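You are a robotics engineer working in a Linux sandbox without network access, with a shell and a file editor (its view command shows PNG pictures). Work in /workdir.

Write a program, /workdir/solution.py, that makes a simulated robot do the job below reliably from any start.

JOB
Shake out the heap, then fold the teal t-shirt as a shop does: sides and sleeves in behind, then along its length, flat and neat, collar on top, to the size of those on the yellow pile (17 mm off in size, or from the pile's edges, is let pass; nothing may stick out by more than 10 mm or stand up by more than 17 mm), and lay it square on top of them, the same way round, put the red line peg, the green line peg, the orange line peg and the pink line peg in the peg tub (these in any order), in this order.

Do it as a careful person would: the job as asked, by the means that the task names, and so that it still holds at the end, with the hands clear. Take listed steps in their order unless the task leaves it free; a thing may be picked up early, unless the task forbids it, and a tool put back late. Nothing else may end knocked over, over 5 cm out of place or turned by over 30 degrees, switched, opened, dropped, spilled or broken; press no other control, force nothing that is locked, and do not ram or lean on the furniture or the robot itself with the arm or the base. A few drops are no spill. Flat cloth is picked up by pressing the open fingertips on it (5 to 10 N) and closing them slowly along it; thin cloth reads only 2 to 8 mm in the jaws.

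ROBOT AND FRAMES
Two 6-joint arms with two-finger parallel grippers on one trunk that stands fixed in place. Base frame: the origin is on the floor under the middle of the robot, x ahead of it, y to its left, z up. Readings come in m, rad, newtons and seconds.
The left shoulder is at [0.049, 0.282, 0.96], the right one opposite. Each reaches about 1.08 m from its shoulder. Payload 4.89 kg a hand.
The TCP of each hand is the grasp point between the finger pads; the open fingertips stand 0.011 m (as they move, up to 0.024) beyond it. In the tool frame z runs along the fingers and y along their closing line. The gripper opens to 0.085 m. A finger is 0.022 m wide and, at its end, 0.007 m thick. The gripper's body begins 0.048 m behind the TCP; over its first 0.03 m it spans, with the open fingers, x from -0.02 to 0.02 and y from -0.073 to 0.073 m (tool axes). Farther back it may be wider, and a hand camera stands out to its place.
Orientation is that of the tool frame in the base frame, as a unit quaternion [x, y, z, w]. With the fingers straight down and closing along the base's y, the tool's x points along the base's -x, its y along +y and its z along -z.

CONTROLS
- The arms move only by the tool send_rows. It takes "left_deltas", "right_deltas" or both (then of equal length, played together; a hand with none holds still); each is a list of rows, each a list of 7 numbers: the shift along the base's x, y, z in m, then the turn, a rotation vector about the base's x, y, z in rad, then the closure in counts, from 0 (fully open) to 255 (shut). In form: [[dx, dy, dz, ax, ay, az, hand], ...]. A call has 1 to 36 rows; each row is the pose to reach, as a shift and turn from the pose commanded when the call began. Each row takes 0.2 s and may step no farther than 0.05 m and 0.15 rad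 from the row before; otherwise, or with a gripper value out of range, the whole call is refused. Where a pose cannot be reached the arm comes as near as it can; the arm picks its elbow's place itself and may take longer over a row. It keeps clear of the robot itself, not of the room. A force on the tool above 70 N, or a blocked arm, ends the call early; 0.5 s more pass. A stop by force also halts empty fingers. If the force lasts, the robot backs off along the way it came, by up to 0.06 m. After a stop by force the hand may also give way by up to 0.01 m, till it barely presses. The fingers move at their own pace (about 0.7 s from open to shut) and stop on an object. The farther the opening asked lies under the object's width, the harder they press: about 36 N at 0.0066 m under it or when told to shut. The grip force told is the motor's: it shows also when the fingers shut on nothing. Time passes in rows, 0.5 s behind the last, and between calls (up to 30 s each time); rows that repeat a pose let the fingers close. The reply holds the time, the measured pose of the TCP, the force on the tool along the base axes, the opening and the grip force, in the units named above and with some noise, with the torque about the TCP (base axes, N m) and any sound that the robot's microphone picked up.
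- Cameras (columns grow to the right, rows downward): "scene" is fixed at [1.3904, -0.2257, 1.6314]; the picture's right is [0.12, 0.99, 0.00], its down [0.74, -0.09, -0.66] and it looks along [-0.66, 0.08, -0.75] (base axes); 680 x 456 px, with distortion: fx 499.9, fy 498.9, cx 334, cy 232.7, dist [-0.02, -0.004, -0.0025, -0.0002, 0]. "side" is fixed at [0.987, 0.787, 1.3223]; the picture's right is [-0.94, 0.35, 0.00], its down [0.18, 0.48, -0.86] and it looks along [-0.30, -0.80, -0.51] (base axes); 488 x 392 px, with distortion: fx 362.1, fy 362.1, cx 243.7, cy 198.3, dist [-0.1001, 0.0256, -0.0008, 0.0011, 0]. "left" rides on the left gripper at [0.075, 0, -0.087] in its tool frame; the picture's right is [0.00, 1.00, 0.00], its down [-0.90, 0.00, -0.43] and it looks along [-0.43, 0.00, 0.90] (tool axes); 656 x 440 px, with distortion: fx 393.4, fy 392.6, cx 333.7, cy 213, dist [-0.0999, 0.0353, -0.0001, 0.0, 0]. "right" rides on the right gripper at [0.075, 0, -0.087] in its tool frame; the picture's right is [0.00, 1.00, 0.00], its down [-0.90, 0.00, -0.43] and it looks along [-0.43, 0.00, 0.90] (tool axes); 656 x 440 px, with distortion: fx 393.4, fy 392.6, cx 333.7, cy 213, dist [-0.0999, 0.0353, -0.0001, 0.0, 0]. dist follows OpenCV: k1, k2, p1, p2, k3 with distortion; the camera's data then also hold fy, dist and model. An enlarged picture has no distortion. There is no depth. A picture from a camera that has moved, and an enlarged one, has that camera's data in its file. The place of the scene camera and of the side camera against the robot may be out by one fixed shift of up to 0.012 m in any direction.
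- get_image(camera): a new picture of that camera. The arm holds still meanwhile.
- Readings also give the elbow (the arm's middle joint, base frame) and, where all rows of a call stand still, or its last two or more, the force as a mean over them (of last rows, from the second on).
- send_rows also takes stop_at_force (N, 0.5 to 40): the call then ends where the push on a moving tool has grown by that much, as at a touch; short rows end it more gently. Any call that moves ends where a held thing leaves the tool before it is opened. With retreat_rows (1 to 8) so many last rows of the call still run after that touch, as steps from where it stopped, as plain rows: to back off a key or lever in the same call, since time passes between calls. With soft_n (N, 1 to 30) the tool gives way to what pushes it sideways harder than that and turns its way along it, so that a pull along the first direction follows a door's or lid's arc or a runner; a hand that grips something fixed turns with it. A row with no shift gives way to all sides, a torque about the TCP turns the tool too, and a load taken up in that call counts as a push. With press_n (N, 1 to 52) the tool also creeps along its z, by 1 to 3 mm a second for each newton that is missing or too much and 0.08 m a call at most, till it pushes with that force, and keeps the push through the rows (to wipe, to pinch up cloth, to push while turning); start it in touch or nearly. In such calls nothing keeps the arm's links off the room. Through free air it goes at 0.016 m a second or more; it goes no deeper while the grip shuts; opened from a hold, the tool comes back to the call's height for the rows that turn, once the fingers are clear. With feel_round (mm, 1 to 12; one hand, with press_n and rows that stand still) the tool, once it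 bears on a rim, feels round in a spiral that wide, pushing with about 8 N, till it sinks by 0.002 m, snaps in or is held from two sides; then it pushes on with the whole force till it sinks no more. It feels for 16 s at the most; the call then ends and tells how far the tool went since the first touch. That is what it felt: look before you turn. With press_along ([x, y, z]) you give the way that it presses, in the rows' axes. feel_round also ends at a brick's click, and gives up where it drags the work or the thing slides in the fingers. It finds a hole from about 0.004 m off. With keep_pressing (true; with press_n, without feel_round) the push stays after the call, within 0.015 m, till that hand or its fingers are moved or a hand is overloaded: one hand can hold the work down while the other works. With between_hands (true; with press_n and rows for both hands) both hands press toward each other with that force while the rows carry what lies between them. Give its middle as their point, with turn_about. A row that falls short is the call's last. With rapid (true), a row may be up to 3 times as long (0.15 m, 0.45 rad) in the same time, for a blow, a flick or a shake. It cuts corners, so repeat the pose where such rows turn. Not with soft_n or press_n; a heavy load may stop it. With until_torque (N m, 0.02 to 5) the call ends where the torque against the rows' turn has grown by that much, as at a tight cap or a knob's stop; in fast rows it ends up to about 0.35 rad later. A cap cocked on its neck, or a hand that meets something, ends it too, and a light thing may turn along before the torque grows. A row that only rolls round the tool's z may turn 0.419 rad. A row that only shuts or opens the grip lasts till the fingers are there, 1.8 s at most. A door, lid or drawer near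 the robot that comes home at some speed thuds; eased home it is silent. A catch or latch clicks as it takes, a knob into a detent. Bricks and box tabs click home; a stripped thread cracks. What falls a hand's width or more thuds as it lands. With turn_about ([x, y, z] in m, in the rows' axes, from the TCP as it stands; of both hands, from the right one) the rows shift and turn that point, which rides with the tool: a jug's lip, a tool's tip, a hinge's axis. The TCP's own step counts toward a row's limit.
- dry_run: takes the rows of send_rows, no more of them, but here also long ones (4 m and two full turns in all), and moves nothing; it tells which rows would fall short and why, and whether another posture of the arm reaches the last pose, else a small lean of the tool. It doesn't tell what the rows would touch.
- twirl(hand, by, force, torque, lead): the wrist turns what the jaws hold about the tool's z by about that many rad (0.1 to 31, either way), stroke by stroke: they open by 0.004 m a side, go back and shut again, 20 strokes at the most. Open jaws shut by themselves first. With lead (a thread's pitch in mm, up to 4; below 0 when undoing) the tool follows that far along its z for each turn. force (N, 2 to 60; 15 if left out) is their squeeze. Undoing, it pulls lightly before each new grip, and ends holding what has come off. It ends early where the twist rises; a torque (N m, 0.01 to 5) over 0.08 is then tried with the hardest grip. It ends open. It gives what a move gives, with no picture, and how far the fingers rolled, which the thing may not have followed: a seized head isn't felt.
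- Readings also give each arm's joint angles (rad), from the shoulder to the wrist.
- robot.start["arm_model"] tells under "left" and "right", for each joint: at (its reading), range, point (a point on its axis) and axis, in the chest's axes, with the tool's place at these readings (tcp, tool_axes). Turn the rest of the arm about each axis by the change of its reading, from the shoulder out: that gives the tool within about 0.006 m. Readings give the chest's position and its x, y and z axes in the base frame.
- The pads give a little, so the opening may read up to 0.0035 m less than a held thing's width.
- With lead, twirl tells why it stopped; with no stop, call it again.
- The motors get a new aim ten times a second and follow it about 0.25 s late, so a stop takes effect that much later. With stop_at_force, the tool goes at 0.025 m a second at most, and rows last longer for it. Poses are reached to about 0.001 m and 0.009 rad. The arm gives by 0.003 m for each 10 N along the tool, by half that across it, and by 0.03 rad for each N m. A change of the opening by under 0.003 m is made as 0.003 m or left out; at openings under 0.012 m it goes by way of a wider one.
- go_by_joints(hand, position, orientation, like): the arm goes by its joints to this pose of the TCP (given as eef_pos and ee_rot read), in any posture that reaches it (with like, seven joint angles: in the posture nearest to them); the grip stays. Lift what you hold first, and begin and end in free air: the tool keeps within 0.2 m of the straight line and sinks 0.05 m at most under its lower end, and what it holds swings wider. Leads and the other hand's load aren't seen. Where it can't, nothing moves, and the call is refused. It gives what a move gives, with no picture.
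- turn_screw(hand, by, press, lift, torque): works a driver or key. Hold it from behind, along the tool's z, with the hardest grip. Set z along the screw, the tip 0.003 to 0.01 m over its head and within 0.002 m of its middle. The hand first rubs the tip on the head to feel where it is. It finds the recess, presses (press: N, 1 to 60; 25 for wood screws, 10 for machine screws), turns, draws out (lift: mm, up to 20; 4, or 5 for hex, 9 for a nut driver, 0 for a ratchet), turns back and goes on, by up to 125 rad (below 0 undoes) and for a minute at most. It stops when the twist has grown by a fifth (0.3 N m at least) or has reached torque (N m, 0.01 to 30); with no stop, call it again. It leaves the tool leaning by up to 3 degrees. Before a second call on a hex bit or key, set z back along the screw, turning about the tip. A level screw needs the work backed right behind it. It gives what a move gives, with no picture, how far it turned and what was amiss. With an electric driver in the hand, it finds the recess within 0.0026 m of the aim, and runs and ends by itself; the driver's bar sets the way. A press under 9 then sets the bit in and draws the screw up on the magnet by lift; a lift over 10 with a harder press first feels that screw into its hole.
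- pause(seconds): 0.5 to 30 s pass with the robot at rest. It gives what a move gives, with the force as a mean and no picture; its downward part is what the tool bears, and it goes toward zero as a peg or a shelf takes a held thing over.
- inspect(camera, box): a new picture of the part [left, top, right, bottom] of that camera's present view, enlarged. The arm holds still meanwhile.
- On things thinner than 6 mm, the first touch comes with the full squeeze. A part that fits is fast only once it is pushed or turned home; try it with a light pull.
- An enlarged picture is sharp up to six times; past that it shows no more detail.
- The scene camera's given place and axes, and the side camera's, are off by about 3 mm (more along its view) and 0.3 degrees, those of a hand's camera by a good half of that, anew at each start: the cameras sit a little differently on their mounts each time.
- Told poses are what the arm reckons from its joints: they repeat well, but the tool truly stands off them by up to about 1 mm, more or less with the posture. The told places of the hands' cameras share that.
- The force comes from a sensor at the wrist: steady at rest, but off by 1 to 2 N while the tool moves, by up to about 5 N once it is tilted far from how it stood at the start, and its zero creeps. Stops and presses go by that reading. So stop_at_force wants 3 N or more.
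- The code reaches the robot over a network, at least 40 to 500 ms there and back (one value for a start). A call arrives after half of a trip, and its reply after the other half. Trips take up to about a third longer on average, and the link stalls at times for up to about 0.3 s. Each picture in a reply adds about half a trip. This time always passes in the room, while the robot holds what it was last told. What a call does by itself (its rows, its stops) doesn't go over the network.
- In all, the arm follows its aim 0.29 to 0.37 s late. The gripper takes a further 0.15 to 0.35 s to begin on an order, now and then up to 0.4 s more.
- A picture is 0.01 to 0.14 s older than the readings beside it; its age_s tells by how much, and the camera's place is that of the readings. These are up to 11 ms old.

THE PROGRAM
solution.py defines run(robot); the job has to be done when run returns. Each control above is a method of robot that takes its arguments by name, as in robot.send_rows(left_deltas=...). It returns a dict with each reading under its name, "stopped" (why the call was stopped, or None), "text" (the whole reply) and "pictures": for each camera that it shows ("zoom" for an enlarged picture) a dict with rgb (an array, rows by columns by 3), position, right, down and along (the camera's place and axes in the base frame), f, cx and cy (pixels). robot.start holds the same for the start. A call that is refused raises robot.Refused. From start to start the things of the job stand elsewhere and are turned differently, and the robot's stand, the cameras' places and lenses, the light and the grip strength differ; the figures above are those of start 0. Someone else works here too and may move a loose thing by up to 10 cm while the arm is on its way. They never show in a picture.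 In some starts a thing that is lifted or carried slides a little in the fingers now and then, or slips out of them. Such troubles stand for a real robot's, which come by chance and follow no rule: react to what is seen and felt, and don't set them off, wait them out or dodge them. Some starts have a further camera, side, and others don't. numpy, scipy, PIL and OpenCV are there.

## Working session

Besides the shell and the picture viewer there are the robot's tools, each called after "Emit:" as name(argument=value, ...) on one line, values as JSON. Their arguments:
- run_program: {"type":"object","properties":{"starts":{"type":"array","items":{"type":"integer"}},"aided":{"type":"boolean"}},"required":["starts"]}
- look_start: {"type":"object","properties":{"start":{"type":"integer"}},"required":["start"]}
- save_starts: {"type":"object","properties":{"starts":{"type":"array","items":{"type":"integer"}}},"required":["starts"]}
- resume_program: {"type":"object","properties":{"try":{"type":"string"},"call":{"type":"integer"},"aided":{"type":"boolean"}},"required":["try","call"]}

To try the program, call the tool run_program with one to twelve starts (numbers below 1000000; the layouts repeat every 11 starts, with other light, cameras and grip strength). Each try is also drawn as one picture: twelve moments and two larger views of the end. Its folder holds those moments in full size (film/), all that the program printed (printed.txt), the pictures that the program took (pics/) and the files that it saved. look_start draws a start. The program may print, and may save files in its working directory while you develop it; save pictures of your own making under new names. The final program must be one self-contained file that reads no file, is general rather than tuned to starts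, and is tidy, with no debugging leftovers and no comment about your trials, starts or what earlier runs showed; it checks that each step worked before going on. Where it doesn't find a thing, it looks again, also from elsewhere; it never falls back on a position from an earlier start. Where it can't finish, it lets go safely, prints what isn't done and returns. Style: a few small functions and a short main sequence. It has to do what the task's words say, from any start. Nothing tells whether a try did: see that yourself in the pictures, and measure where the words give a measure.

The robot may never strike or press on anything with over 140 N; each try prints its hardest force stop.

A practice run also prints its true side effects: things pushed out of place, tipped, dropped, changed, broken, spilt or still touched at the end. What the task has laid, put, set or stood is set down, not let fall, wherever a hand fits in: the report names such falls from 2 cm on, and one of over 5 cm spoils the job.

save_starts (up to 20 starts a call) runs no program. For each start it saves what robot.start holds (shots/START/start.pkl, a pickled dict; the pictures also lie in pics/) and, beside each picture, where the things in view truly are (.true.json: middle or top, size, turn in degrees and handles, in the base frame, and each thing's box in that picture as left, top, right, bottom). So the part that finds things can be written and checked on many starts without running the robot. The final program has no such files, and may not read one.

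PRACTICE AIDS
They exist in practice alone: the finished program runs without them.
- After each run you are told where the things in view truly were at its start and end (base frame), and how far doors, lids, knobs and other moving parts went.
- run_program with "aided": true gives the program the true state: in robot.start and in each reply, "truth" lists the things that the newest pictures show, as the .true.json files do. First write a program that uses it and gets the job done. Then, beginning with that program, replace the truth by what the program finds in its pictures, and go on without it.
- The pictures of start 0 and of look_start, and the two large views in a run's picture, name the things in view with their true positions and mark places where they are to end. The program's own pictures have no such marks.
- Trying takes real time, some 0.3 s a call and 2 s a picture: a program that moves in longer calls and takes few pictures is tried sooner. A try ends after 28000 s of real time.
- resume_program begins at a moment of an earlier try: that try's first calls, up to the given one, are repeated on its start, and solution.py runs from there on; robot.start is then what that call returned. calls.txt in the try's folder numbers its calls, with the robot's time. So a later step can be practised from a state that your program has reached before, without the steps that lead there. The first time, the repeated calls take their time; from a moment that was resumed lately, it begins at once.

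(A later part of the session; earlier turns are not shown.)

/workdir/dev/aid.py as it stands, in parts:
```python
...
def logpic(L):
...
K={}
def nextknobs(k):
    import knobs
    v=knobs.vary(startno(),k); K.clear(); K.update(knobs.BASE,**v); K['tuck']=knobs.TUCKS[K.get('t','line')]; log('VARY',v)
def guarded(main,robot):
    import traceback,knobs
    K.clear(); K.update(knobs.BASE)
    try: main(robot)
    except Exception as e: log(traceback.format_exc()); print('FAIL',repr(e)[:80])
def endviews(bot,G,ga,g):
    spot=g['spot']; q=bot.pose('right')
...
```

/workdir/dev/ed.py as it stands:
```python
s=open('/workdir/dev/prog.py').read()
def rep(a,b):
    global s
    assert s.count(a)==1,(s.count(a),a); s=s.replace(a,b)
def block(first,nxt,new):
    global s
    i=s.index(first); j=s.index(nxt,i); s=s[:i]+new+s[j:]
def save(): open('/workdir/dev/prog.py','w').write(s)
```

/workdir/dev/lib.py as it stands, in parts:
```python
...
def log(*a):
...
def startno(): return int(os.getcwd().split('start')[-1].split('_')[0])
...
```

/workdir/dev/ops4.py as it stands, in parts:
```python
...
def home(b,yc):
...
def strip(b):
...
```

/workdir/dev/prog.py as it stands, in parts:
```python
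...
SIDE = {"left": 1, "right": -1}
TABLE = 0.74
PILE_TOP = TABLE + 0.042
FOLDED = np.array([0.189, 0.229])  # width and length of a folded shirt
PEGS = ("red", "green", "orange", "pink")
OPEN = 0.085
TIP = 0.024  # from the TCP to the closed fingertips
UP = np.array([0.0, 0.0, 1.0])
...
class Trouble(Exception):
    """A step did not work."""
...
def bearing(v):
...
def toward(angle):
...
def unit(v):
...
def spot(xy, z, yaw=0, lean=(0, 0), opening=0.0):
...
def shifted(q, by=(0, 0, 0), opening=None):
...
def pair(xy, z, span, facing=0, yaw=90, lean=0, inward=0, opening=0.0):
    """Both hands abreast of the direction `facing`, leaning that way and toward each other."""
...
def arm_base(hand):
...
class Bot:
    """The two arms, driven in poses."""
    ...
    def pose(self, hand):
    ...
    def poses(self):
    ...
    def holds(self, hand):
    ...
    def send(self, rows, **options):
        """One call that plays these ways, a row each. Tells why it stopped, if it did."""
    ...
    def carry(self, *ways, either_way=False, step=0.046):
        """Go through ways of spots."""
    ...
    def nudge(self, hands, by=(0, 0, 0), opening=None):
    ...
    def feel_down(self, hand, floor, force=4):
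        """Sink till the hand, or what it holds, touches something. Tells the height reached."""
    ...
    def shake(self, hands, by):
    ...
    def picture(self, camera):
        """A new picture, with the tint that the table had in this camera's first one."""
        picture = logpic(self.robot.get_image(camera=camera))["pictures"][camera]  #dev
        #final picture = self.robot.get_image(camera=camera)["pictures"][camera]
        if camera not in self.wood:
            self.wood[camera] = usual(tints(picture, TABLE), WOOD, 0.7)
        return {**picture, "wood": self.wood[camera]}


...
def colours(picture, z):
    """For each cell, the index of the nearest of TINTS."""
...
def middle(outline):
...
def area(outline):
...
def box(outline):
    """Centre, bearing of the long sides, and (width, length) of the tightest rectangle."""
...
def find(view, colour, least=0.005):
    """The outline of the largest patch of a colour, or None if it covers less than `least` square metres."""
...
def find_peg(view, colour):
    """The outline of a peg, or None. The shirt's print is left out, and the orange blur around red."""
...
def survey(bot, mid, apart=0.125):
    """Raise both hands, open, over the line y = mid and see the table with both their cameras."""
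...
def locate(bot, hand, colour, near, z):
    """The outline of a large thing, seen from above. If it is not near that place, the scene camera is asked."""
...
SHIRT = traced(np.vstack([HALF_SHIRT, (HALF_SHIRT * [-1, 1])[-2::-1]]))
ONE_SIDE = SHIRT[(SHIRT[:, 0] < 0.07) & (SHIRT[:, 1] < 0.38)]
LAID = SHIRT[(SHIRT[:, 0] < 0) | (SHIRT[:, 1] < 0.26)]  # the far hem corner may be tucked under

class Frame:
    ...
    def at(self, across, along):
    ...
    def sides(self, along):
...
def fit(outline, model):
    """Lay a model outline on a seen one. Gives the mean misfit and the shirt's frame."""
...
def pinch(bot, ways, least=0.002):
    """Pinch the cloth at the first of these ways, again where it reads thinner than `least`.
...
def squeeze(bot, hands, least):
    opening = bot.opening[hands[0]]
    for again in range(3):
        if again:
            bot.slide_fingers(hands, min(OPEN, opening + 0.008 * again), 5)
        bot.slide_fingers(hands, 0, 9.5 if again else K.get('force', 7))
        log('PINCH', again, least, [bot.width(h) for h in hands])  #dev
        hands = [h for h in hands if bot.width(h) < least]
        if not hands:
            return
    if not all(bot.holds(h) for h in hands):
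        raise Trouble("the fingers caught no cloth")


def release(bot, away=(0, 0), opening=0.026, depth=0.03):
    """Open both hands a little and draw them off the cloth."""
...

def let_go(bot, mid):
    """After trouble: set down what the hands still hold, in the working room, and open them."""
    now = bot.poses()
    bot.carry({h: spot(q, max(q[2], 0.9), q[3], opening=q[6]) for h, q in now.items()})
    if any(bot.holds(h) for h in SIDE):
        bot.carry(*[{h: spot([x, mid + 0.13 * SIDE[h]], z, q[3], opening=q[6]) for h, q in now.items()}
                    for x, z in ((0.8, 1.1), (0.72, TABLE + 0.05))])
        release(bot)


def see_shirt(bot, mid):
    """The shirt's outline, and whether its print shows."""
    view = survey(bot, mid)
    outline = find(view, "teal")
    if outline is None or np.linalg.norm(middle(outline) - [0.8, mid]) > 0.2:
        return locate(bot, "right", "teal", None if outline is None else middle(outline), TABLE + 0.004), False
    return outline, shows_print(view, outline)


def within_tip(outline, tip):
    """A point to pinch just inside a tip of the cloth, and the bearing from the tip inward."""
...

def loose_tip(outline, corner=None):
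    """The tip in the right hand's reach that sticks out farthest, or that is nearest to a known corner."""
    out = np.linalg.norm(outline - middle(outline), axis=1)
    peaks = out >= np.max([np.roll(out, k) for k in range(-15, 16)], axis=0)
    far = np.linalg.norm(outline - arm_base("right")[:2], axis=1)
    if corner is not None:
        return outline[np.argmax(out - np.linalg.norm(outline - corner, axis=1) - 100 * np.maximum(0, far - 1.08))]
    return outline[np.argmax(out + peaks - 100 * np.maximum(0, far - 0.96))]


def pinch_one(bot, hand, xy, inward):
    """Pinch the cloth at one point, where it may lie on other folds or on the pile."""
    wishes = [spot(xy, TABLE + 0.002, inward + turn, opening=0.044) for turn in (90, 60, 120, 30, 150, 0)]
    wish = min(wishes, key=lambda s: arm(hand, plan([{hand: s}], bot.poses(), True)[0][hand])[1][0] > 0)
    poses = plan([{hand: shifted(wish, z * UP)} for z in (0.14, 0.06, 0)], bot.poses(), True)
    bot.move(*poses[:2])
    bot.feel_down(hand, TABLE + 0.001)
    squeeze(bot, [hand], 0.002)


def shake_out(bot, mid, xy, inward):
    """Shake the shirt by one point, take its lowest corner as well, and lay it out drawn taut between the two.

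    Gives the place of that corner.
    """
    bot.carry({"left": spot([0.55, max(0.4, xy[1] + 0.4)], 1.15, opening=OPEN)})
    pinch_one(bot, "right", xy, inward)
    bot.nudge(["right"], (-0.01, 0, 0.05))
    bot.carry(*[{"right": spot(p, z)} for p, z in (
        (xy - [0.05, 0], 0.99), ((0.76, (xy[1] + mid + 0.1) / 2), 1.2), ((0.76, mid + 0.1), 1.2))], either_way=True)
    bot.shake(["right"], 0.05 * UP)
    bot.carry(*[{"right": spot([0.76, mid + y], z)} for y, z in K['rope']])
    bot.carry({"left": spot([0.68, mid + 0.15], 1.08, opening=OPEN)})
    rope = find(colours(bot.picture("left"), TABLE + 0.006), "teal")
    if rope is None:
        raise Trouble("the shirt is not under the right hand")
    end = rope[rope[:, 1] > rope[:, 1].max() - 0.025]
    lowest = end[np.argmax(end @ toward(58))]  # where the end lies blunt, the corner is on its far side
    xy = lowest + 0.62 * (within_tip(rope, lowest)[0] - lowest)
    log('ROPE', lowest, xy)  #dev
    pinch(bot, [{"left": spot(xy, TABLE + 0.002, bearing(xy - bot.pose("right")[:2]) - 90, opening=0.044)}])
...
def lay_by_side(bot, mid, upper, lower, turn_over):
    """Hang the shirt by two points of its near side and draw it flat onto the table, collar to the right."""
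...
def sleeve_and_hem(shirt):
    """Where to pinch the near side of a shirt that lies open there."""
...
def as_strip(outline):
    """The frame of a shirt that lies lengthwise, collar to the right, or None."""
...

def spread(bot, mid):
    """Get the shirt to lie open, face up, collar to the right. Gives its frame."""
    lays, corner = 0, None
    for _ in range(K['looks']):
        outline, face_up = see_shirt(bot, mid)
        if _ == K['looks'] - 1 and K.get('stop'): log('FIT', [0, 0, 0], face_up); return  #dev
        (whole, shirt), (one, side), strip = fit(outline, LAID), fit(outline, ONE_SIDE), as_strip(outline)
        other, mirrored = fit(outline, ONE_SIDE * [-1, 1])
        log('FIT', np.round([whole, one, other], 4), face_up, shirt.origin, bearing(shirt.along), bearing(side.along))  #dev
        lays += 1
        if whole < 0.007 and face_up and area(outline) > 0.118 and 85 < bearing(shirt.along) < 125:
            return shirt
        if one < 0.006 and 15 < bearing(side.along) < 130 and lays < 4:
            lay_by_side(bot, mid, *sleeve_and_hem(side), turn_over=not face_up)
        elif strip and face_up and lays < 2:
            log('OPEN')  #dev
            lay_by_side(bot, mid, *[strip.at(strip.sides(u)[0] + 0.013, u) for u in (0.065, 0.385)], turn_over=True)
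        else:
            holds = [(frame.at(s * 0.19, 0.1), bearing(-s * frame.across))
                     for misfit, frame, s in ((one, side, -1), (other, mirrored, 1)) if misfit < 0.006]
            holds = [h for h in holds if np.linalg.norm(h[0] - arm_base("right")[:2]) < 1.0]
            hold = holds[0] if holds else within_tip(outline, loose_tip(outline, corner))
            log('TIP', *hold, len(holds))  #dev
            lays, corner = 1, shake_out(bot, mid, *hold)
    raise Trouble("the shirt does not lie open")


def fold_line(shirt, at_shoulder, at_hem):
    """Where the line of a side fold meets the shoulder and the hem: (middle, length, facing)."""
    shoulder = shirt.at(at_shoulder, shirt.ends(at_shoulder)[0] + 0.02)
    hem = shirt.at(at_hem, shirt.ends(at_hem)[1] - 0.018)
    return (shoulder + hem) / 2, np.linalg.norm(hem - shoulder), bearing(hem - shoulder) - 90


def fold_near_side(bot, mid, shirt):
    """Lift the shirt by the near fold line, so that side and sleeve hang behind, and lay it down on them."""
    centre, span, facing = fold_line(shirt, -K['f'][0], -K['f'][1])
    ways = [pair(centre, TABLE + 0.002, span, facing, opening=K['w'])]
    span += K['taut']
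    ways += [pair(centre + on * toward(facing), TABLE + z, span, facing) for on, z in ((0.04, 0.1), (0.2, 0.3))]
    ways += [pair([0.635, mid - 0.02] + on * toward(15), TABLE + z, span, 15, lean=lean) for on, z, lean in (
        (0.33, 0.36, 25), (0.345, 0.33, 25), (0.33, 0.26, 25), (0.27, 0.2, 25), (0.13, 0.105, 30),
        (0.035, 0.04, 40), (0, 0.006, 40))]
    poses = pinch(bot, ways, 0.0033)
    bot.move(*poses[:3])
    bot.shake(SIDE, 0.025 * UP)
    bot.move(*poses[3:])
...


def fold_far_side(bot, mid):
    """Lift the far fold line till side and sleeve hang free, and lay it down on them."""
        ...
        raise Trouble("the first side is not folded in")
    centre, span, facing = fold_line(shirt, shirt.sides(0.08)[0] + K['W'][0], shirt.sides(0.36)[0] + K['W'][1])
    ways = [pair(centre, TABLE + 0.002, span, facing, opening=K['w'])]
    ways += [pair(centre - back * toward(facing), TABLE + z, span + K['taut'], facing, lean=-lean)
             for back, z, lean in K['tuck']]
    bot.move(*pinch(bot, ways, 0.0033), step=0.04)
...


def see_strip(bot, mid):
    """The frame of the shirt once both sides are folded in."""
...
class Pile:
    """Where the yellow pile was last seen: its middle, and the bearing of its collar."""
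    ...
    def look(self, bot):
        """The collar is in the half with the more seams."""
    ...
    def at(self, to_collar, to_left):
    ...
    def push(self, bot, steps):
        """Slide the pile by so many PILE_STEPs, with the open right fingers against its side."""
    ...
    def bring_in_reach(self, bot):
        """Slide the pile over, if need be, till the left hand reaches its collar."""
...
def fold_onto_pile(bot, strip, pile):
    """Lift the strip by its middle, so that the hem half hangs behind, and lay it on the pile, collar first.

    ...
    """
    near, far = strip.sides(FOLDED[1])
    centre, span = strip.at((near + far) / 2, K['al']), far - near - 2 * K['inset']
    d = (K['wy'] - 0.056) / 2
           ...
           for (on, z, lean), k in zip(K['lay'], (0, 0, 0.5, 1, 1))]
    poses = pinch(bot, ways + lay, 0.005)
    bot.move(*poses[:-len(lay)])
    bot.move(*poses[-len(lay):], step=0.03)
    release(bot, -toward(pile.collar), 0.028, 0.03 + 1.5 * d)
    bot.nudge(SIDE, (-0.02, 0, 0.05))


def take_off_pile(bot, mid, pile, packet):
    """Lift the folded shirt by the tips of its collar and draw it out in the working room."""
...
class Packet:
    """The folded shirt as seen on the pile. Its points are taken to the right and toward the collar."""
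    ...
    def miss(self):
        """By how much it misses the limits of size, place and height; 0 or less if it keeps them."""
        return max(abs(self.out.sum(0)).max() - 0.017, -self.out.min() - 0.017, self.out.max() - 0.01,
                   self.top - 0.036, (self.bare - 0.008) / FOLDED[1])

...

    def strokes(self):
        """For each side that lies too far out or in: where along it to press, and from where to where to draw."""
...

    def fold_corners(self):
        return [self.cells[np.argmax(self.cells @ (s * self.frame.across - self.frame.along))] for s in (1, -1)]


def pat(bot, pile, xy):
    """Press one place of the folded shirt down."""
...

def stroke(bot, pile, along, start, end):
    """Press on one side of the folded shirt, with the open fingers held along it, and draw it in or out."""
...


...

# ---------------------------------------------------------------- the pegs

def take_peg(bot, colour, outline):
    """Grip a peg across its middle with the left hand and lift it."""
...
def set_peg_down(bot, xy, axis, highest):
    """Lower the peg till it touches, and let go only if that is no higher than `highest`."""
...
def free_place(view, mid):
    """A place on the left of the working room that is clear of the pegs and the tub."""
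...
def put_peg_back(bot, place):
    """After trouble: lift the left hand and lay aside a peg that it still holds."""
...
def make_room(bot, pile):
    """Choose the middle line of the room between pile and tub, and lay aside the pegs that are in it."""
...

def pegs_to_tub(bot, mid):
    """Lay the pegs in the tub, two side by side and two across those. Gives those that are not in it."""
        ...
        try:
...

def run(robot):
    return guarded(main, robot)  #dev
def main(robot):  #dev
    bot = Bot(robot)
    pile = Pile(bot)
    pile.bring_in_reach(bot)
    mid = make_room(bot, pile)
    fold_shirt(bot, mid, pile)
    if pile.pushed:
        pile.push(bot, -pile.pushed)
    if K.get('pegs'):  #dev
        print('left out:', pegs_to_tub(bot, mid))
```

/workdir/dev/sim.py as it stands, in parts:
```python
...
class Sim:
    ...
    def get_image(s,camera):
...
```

View /workdir/v/a.png

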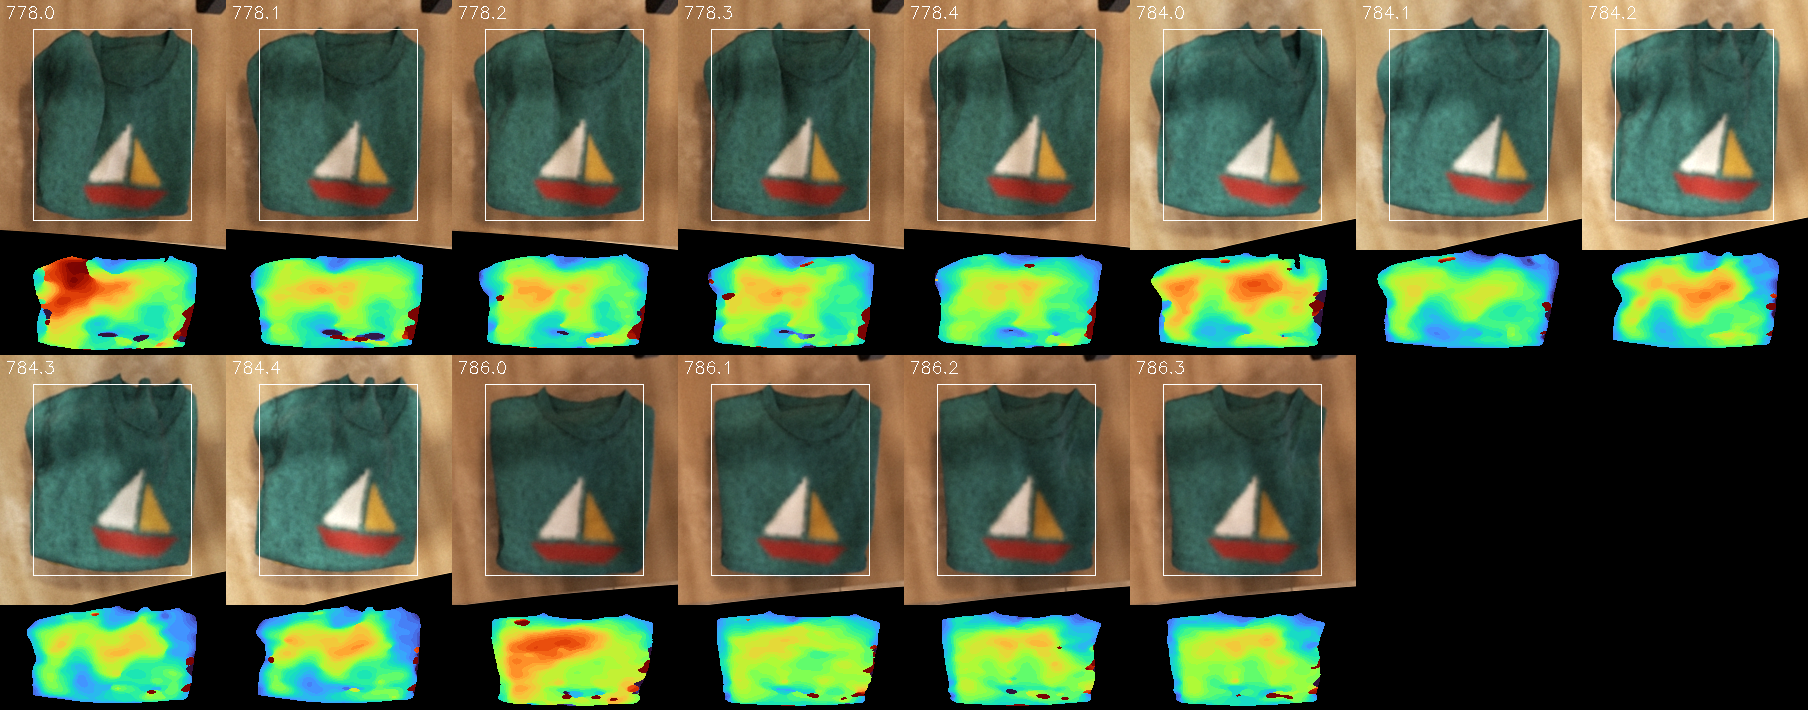

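```bash
cd /workdir; cp dev/prog.py dev/prog_024.py; cp dev/knobs.py dev/knobs_024.py; cat > /tmp/t/e7.py <<'E'
exec(open('/workdir/dev/ed.py').read())
rep('''PEGS = ("red", "green", "orange", "pink")
''','''STRIP = 0.177  # between the two side folds; the layers spread the shirt to FOLDED
SHIRT_TIME = 1500  # seconds after which no new go at the shirt is begun
PEGS = ("red", "green", "orange", "pink")
''')
rep("9.5 if again else K.get('force', 7)","9.5 if again else 7")
rep('''        picture = logpic(self.robot.get_image(camera=camera))["pictures"][camera]  #dev
        #final picture = self.robot.get_image(camera=camera)["pictures"][camera]
''','''        picture = logpic(self.robot.get_image(camera=camera))["pictures"][camera]  #dev
        #final picture = self.robot.get_image(camera=camera)["pictures"][camera]
''')
rep('''LAID = SHIRT''','''UPPER = SHIRT[SHIRT[:, 1] < 0.19]
LAID = SHIRT''')
block('def let_go(','def see_shirt(','''def let_go(bot, mid):
    """After trouble: set down what the hands still hold, in the working room, and open them."""
    now = bot.poses()
    try:
        bot.carry({h: spot(q, max(q[2], 0.9), q[3], opening=q[6]) for h, q in now.items()})
        if any(bot.holds(h) for h in SIDE):
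            bot.carry(*[{h: spot([x, mid + 0.13 * SIDE[h]], z, q[3], opening=q[6]) for h, q in now.items()}
                        for x, z in ((0.8, 1.1), (0.72, TABLE + 0.05))])
            release(bot)
    except Trouble as trouble:
        print("Letting go:", trouble)


''')
block('def loose_tip(','def pinch_one(','''def right_reach(xy):
    return np.linalg.norm(xy - arm_base("right")[:2], axis=-1)


def loose_tip(outline, aim=None):
    """The tip in the right hand's reach that sticks out farthest, or that does so toward a place."""
    out = np.linalg.norm(outline - middle(outline), axis=1)
    if aim is None:
        score, reach = out + (out >= np.max([np.roll(out, k) for k in range(-15, 16)], axis=0)), 0.96
    else:
        score, reach = out - np.linalg.norm(outline - aim, axis=1), 1.08
    return outline[np.argmax(score - 100 * np.maximum(0, right_reach(outline) - reach))]


def find_sleeve(outline):
    """A point on a sleeve in the right hand's reach and the bearing inward from it, or None."""
    for model, side in ((UPPER, 1), (ONE_SIDE * [-1, 1], 1), (ONE_SIDE, -1), (UPPER, -1)):
        misfit, shirt = fit(outline, model)
        xy = shirt.at(side * 0.185, 0.1)
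        if misfit < (0.007 if model is UPPER else 0.006) and right_reach(xy) < 1.075:
            return xy, bearing(-side * shirt.across)
    return None


''')
rep('''    bot.nudge(["right"], (-0.01, 0, 0.05))
    bot.carry(*[{"right": spot(p, z)} for p, z in (
        (xy - [0.05, 0], 0.99), ((0.76, (xy[1] + mid + 0.1) / 2), 1.2), ((0.76, mid + 0.1), 1.2))], either_way=True)
    bot.shake(["right"], 0.05 * UP)
    bot.carry(*[{"right": spot([0.76, mid + y], z)} for y, z in K['rope']])
''','''    home = unit(arm_base("right")[:2] - xy) * max(0.05, right_reach(xy) - 0.9)
    bot.nudge(["right"], np.r_[0.2 * home, 0.05])
    bot.carry(*[{"right": spot(p, z)} for p, z in (
        (xy + home, 0.99), ((0.76, (xy[1] + home[1] + mid + 0.1) / 2), 1.2), ((0.76, mid + 0.1), 1.2))],
        either_way=True)
    bot.shake(["right"], 0.05 * UP)
    bot.carry(*[{"right": spot([0.76, mid + y], z)}
                for y, z in ((0.1, 1.2), (0.04, 1.15), (-0.115, 1.025), (-0.27, 0.857))])
''')
block('def spread(','def fold_line(','''def spread(bot, mid):
    """Get the shirt to lie open, face up, collar to the right. Gives its frame.

    What laying it by its side does not mend is shaken out again: by a sleeve if one can be told,
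    else in turn by the corner that hung lowest and by a free tip on the near side.
    """
    lays, aim, by_corner = [], None, False
    while bot.reading["t"] < SHIRT_TIME:
        outline, face_up = see_shirt(bot, mid)
        (whole, shirt), (one, side), strip = fit(outline, LAID), fit(outline, ONE_SIDE), as_strip(outline)
        log('FIT', np.round([whole, one], 4), face_up, shirt.origin, bearing(shirt.along), bearing(side.along), area(outline))  #dev
        K['looked'] = K.get('looked', 0) + 1  #dev
        if whole < 0.007 and face_up and area(outline) > 0.118 and 85 < bearing(shirt.along) < 125 and not K.pop('reject', 0):  #dev
        #final if whole < 0.007 and face_up and area(outline) > 0.118 and 85 < bearing(shirt.along) < 125:
            return shirt
        if K['looked'] >= K['looks']: raise SystemError('enough looks')  #dev
        if one < 0.006 and 15 < bearing(side.along) < 130 and "same face" not in lays and len(lays) < 3:
            lay_by_side(bot, mid, *sleeve_and_hem(side), turn_over=not face_up)
            lays.append("same face" if face_up else "turned over")
        elif strip and face_up and aim is None and not lays:
            log('OPEN')  #dev
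            lay_by_side(bot, mid, *[strip.at(strip.sides(u)[0] + 0.013, u) for u in (0.065, 0.385)], turn_over=True)
            lays.append("turned over")
        else:
            sleeve = find_sleeve(outline)
            by_corner = not (sleeve or by_corner or aim is None)
            if K.pop('wild', 0): sleeve = middle(outline) + K['off'], 0  #dev
            log('TIP', sleeve, aim, 's' if sleeve else 'c' if by_corner else 'f')  #dev
            corner = shake_out(bot, mid, *(sleeve or within_tip(outline, loose_tip(outline, aim))))
            lays, aim = [], [0.55, mid - 0.08] if by_corner else corner
    raise Trouble("the shirt does not lie open")


''')
rep("fold_line(shirt, -K['f'][0], -K['f'][1])","fold_line(shirt, -K['f'][0], -K['f'][1])")
rep('''facing, opening=K['w'])]
    span += K['taut']''','''facing, opening=0.046)]
    span += 0.012''')
rep('''shirt.sides(0.08)[0] + K['W'][0], shirt.sides(0.36)[0] + K['W'][1])
    ways = [pair(centre, TABLE + 0.002, span, facing, opening=K['w'])]
    ways += [pair(centre - back * toward(facing), TABLE + z, span + K['taut'], facing, lean=-lean)
             for back, z, lean in K['tuck']]''','''shirt.sides(0.08)[0] + STRIP, shirt.sides(0.36)[0] + STRIP)
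    ways = [pair(centre, TABLE + 0.002, span, facing, opening=0.046)]
    ways += [pair(centre - back * toward(facing), TABLE + z, span + 0.012, facing, lean=-lean) for back, z, lean in (
        (0.02, 0.04, 0), (0.085, 0.11, 0), (0.165, 0.172, 0), (0.225, 0.16, 0), (0.215, 0.135, 10),
        (0.16, 0.115, 20), (0.09, 0.085, 30), (0.035, 0.04, 40), (0, 0.006, 40))]''')
block('''    centre, span = strip.at((near + far) / 2, K['al'])''','''    poses = pinch(bot, ways + lay, 0.005)''','''    centre, span = strip.at((near + far) / 2, 0.23), far - near - 0.096
    facing, to_collar = bearing(-strip.along), -strip.along
    ways = [pair(centre, TABLE + 0.004, span, facing, inward=22, opening=0.062)]
    span += 0.008
    ways += [pair(centre + on * to_collar - [back, 0], TABLE + z, span, facing, inward=inward)
             for on, back, z, inward in ((0.02, 0, 0.05, 22), (0.08, 0.01, 0.135, 33), (0.12, 0.035, 0.255, 33))]
    lifted, high = centre + 0.12 * to_collar - [0.035, 0], PILE_TOP + 0.25
    turned, start = np.array([0.7, max(lifted[1], -0.1)]), pile.at(0.115, 0)
    ways += [pair(lifted + (turned - lifted) * k, high, span, facing + (pile.collar - facing) * k, inward=inward)
             for k, inward in ((0.25, 33), (0.5, 44), (0.75, 44), (1, 55))]
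    ways += [pair(turned + (start - turned) * k, high, span, pile.collar, inward=55) for k in (0.5, 1)]
    lay = [pair(pile.at(on, -0.002), PILE_TOP + z, span, pile.collar, lean=lean, inward=inward)
           for on, z, lean, inward in ((0.113, 0.214, 22, 55), (0.098, 0.194, 22, 55), (0.0035, 0.1245, 33, 55),
                                       (-0.067, 0.05, 44, 33), (-0.09, 0.015, 44, 33))]
''')
rep("0.028, 0.03 + 1.5 * d)","0.028, 0.035)")
rep("self.top - 0.036,","self.top - 0.037,")
block('    def strokes(self)','    def fold_corners','''    def strokes(self, slack):
        """For each edge that lies too far out or in: the place to press, the way out, and how far to draw."""
        found, frame = [], self.frame
        edges = frame.across, frame.along, -frame.across, -frame.along
        for outward, out, half in zip(edges, self.out.ravel(), np.tile(FOLDED / 2, 2)):
            sideways = toward(bearing(outward) + 90)
            depth, side = ((frame.outline - frame.origin) @ np.array([outward, sideways]).T).T
            side = np.clip(np.median(side[depth > depth.max() - 0.005]), -0.06, 0.06)
            if not -0.007 - slack < out < 0.004 + slack:
                found.append((frame.origin + side * sideways + (half + min(out, 0.012) - 0.02) * outward,
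                              outward, -1.5 * np.clip(out, -0.012, 0.012)))
        return found

''')
block('def stroke(','# ---------------------------------------------------------------- the pegs','''def stroke(bot, xy, outward, by):
    """Press on one edge of the folded shirt, with the open fingers held along it, and draw it in or out."""
    bot.carry(*[{"right": spot(xy, PILE_TOP + z, bearing(outward), opening=0.05)} for z in (0.075, 0.03)],
              either_way=True)
    bot.feel_down("right", PILE_TOP + 0.002, 5)
    q = bot.pose("right")
    log('STROKE', np.round([*xy, bearing(outward), by, q[2] - PILE_TOP], 3))  #dev
    bot.send([{"right": shifted(q, np.r_[k * by * outward, 0])} for k in (0.25, 0.5, 0.75, 1, 1)])
    bot.nudge(["right"], 0.06 * UP)


def neaten(bot, pile):
    """Pat the shirt on the pile down and draw its edges to the pile's. Gives how it then lies."""
    packet = Packet(bot, pile)
    bumps, strokes = [*packet.bumps(4), *packet.fold_corners()], []
    for slack in (0.001, 0.002, 0.003, 0.004, 0.004, 0.004):
        if not bumps + strokes or packet.miss() > 0.03:
            break
        for xy in bumps:
            pat(bot, pile, xy)
        for way in strokes:
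            stroke(bot, *way)
        packet = Packet(bot, pile)
        bumps, strokes = list(packet.bumps(3 * (packet.top > 0.031 + slack))), packet.strokes(slack)
    return packet


def fold_shirt(bot, mid, pile):
    """Fold the shirt onto the pile, anew if a step fails. Tells whether it lies there as it should."""
    packet = None
    for _ in range(8):
        try:
            if packet:
                packet, frame = None, packet.frame
                take_off_pile(bot, mid, pile, frame)
            shirt = spread(bot, mid)
            if K.get('stop'): return  #dev
            fold_near_side(bot, mid, shirt)
            fold_far_side(bot, mid)
            survey(bot, mid)
            pile.look(bot)
            pile.bring_in_reach(bot)
            fold_onto_pile(bot, see_strip(bot, mid), pile)
            packet = neaten(bot, pile)
            if packet.miss() <= 0.001:
                return True
            print(f"Folding: the shirt misses the limits by {1000 * packet.miss():.0f} mm")
        except Trouble as trouble:
            print("Folding:", trouble)
            log('TROUBLE', trouble)  #dev
            let_go(bot, mid)
        if K.get('once'): return  #dev
        if bot.reading["t"] > SHIRT_TIME - (400 if packet else 0):
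            break
    return False


''')
block('def pegs_to_tub(','def run(','''def see_pegs(bot, wanted):
    """A view of the table and the outlines of the pegs. If a wanted one is not seen, it is sought from elsewhere."""
    views, pegs = [], {}
    for mid, apart in ((0, 0.33), (0.22, 0.2), (None, None)):
        views.append(colours(bot.picture("scene"), TABLE + 0.012) if mid is None else survey(bot, mid, apart))
        found = {colour: find_peg(views[-1], colour) for colour in PEGS}
        pegs = {**{c: o for c, o in found.items() if o is not None}, **pegs}
        if set(wanted) <= set(pegs):
            break
    return views[0], pegs


def pegs_to_tub(bot, mid, inside):
    """Lay the pegs in the tub, two side by side and two across those. Keeps the list of those inside."""
    tub = None
    for _ in range(12):
        view, pegs = see_pegs(bot, set(PEGS) - set(inside))
        seen = find(view, "blue")
        tub = tub if seen is None else middle(seen)
        outside = {c: o for c, o in pegs.items() if tub is None or np.linalg.norm(box(o)[0] - tub) > 0.06}
        inside[:] = [c for c in PEGS if (c in inside or c in pegs) and c not in outside]
        if not outside:
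            break
        colour = min(outside, key=lambda c: box(outside[c])[0][0])
        try:
            take_peg(bot, colour, outside[colour])
            tub, axis, _ = box(locate(bot, "left", "blue", tub, TABLE + 0.034))
            log('TUB', tub, axis, _)  #dev
            offset, turn = [(0.022, 0), (-0.022, 0), (0.017, 90), (-0.017, 90)][len(inside)]
            if not bot.holds("left"):
                raise Trouble(f"the {colour} peg slipped out")
            set_peg_down(bot, tub + offset * toward(axis + turn + 180 * (axis < 0)), axis + turn + 90, TABLE + 0.046)
            inside.append(colour)
        except Trouble as trouble:
            print("Putting a peg in the tub:", trouble)
            put_peg_back(bot, free_place(view, mid))


''')
s=s[:s.index('def run(')]+'''def run(robot):
    return guarded(main, robot)  #dev
def main(robot):  #dev
    bot, mid, folded, inside = Bot(robot), 0.0, False, []
    try:
        pile = Pile(bot)
        pile.bring_in_reach(bot)
        mid = make_room(bot, pile)
        folded = fold_shirt(bot, mid, pile)
        if pile.pushed:
            pile.push(bot, -pile.pushed)
        if not K['pegs']: return  #dev
        pegs_to_tub(bot, mid, inside)
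    except Trouble as trouble:
        print("Stopped:", trouble)
        let_go(bot, mid)
    undone = [f"the {colour} peg is not in the tub" for colour in PEGS if colour not in inside]
    undone += [] if folded else ["the shirt does not lie folded on the pile as it should"]
    print("Not done: " + "; ".join(undone) if undone else "Done.")
'''
save()
E
python3 /tmp/t/e7.py
cat > dev/knobs.py <<'E'
BASE=dict(f=(0.087,0.088),looks=7,pegs=0,once=1)
def vary(n):
    i=n-788
    if i<6: return dict(reject=i in(0,3,5))
    return dict(wild=1,off=[(0,0),(0.03,0.03),(-0.03,0.03),(0.03,-0.03),(-0.03,-0.03),(0,0.05)][i%6],stop=1,looks=8)
E
python3 - <<'E'
s=open('/workdir/dev/aid.py').read()
i=s.index('def nextknobs')
s=s[:i]+'''def guarded(main,robot):
    import traceback,knobs
    v=knobs.vary(startno()); K.clear(); K.update(knobs.BASE,**v); log('VARY',v)
    try: main(robot)
    except Exception as e: log(traceback.format_exc()); print('FAIL',repr(e)[:80])
'''
open('/workdir/dev/aid.py','w').write(s)
E
cat > dev/build.py <<'E'
"""dev/prog.py -> solution.py without the development lines"""
import re
out=[]
for l in open('/workdir/dev/prog.py'):
    if l.rstrip().endswith('#dev'): continue
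    out.append(l.replace('#final ',''))
s=''.join(out); assert not re.search(r"\bK[\[.]|\blog\w*\('",s),re.findall(r".*\bK[\[.].*",s)
compile(s,'solution.py','exec'); open('/workdir/solution.py','w').write(s); print(len(out),'lines, longest',max(map(len,out)))
E
grep -n "K\[\|K\." dev/prog.py | cut -c1-130; python3 -c "print([(n,n%11) for n in range(788,800)])"
cd /tmp/t; sed -i 's/^s.S/s.S/' /workdir/dev/sim.py; rm -f log.txt; time SCRIPT=diag,flat,diag,flat,half,strip,packet OFF=0.009 python3 /workdir/dev/sim.py 788 791 793 ; grep -E '^(UNR|CLO|Tra|TRO|=====T|TIP|FIT|STROKE|END)' log.txt | cut -c1-170 | head -80
```

```text
683:        K['looked'] = K.get('looked', 0) + 1  #dev
684:        if whole < 0.007 and face_up and area(outline) > 0.118 and 85 < bearing(shirt.along) < 125 and not K.pop('reject', 0):
687:        if K['looked'] >= K['looks']: raise SystemError('enough looks')  #dev
698:            if K.pop('wild', 0): sleeve = middle(outline) + K['off'], 0  #dev
714:    centre, span, facing = fold_line(shirt, -K['f'][0], -K['f'][1])
731:    misfit, shirt = fit(outline, np.c_[np.maximum(SHIRT[:, 0], -np.mean(K['f'])), SHIRT[:, 1]])
938:            if K.get('stop'): return  #dev
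953:        if K.get('once'): return  #dev
1082:        if not K['pegs']: return  #dev
[(788, 7), (789, 8), (790, 9), (791, 10), (792, 0), (793, 1), (794, 2), (795, 3), (796, 4), (797, 5), (798, 6), (799, 7)]
FIT [0.0235 0.0174] False [ 0.84005314 -0.38264624] -57.248393990816325 -59.16514018345017 0.01659800179791482
TIP None None f
FIT [0.011  0.0009] True [ 0.75398209 -0.19963677] 61.823281177666836 62.19058859119787 0.07270800075527
FIT [0.0013 0.0009] True [ 0.83020863 -0.20956432] 108.03991297214425 108.1287258272772 0.130818000046041
TIP (array([ 0.97453999, -0.0567548 ]), np.float64(-161.90676559392062)) [0.80517813 0.19450119] s
UNREACH 0.072
UNREACH 0.014
FIT [0.011  0.0009] True [ 0.75398209 -0.19963677] 61.823281177666836 62.19058859119787 0.07270800075527
FIT [0.0013 0.0009] True [ 0.83020863 -0.20956432] 108.03991297214425 108.1287258272772 0.130818000046041
FIT2 0.001434346602019525 [ 0.75577658 -0.21639397] 104.67643532006451
END [189. 230.] right far left near [-9.  0.  9.  1.] top 32 bare 19
END [189. 230.] right far left near [-9.  0.  9.  1.] top 32 bare 19
STROKE [ 7.1600e-01 -4.4600e-01 -8.3962e+01  1.3000e-02 -1.0000e-03]
STROKE [ 7.0100e-01 -2.9800e-01  9.6038e+01 -1.3000e-02 -1.0000e-03]
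END [189. 230.] right far left near [-9.  0.  9.  1.] top 32 bare 19
STROKE [ 7.0100e-01 -2.9800e-01  9.6038e+01 -1.3000e-02 -1.0000e-03]
END [189. 230.] right far left near [-9.  0.  9.  1.] top 32 bare 19
STROKE [ 7.0100e-01 -2.9800e-01  9.6038e+01 -1.3000e-02 -1.0000e-03]
END [189. 230.] right far left near [-9.  0.  9.  1.] top 32 bare 19
STROKE [ 7.0100e-01 -2.9800e-01  9.6038e+01 -1.3000e-02 -1.0000e-03]
END [189. 230.] right far left near [-9.  0.  9.  1.] top 32 bare 19
STROKE [ 7.0100e-01 -2.9800e-01  9.6038e+01 -1.3000e-02 -1.0000e-03]
END [189. 230.] right far left near [-9.  0.  9.  1.] top 32 bare 19
=====T 343 9 [] (array([ 0.72, -0.38]), 6.0)
FIT [0.0235 0.0174] False [ 0.79603691 -0.43942495] -57.14328143317939 -59.21728648457492 0.016589999470713934
TIP None None f
FIT [0.011  0.0009] True [ 0.75406967 -0.27666668] 61.85952607295116 62.36377361874984 0.07263000261190432
FIT [0.0013 0.0009] True [ 0.83023928 -0.28636975] 108.01882930165523 108.07714023591488 0.13084200088814182
TIP (array([ 0.97470254, -0.13359976]), np.float64(-161.90840106552662)) [0.8052243  0.11735912] s
UNREACH 0.048
FIT [0.011  0.0009] True [ 0.75406967 -0.27666668] 61.85952607295116 62.36377361874984 0.07263000261190432
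FIT [0.0013 0.0009] True [ 0.83023928 -0.28636975] 108.01882930165523 108.07714023591488 0.13084200088814182
FIT2 0.0014321293573915088 [ 0.75626157 -0.29343905] 104.8358174747448
END [190. 229.] right far left near [-9.  0.  9. -0.] top 32 bare 18
END [190. 229.] right far left near [-9.  0.  9. -0.] top 32 bare 18
STROKE [ 6.8000e-01 -4.7700e-01 -8.8995e+01  1.3000e-02 -1.0000e-03]
STROKE [ 6.7800e-01 -3.2700e-01  9.1005e+01 -1.4000e-02 -1.0000e-03]
END [190. 229.] right far left near [-9.  0.  9. -0.] top 32 bare 18
STROKE [ 6.7800e-01 -3.2700e-01  9.1005e+01 -1.4000e-02 -1.0000e-03]
END [190. 229.] right far left near [-9.  0.  9. -0.] top 32 bare 18
STROKE [ 6.7800e-01 -3.2700e-01  9.1005e+01 -1.4000e-02 -1.0000e-03]
END [190. 229.] right far left near [-9.  0.  9. -0.] top 32 bare 18
STROKE [ 6.7800e-01 -3.2700e-01  9.1005e+01 -1.4000e-02 -1.0000e-03]
END [190. 229.] right far left near [-9.  0.  9. -0.] top 32 bare 18
STROKE [ 6.7800e-01 -3.2700e-01  9.1005e+01 -1.4000e-02 -1.0000e-03]
END [190. 229.] right far left near [-9.  0.  9. -0.] top 32 bare 18
=====T 345 8 [] (array([ 0.691, -0.411]), 1.0)
FIT [0.0235 0.0175] False [ 0.84398324 -0.29692026] -55.46996977826053 -56.45186005919674 0.01649000174760662
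TIP None None f
FIT [0.0111 0.001 ] True [ 0.75369045 -0.06598151] 61.78149025761772 62.19430468887946 0.07280800055196374
FIT [0.0013 0.0009] True [ 0.83053441 -0.07487114] 108.13020258508405 108.10796600592944 0.13076799984059245
TIP (array([0.97464889, 0.07787184]), np.float64(-161.86472590355336)) [0.80523059 0.32881846] s
UNREACH 0.118
UNREACH 0.022
UNREACH 0.089
UNREACH 0.021
FIT [0.0111 0.001 ] True [ 0.75369045 -0.06598151] 61.78149025761772 62.19430468887946 0.07280800055196374
FIT [0.0013 0.0009] True [ 0.83053441 -0.07487114] 108.13020258508405 108.10796600592944 0.13076799984059245
FIT2 0.0013708447621775105 [ 0.75591958 -0.08206031] 104.76421694295121
END [189. 230.] right far left near [-9.  0.  9.  1.] top 32 bare 18
END [189. 230.] right far left near [-9.  0.  9.  1.] top 32 bare 18
STROKE [ 7.3800e-01 -2.6500e-01 -8.7138e+01  1.3000e-02 -1.0000e-03]
STROKE [ 7.3100e-01 -1.1600e-01  9.2862e+01 -1.4000e-02 -1.0000e-03]
END [189. 230.] right far left near [-9.  0.  9.  1.] top 32 bare 18
STROKE [ 7.3100e-01 -1.1600e-01  9.2862e+01 -1.4000e-02 -1.0000e-03]
END [189. 230.] right far left near [-9.  0.  9.  1.] top 32 bare 18
STROKE [ 7.3100e-01 -1.1600e-01  9.2862e+01 -1.4000e-02 -1.0000e-03]
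END [189. 230.] right far left near [-9.  0.  9.  1.] top 32 bare 18
STROKE [ 7.3100e-01 -1.1600e-01  9.2862e+01 -1.4000e-02 -1.0000e-03]
END [189. 230.] right far left near [-9.  0.  9.  1.] top 32 bare 18
STROKE [ 7.3100e-01 -1.1600e-01  9.2862e+01 -1.4000e-02 -1.0000e-03]
END [189. 230.] right far left near [-9.  0.  9.  1.] top 32 bare 18
=====T 362 8 [] (array([ 0.746, -0.199]), 3.0)
real	0m25.863s
user	0m24.320s
sys	0m1.069s
```

```bash
cd /workdir; cp dev/prog.py solution.py
```

```text
(no output)
```

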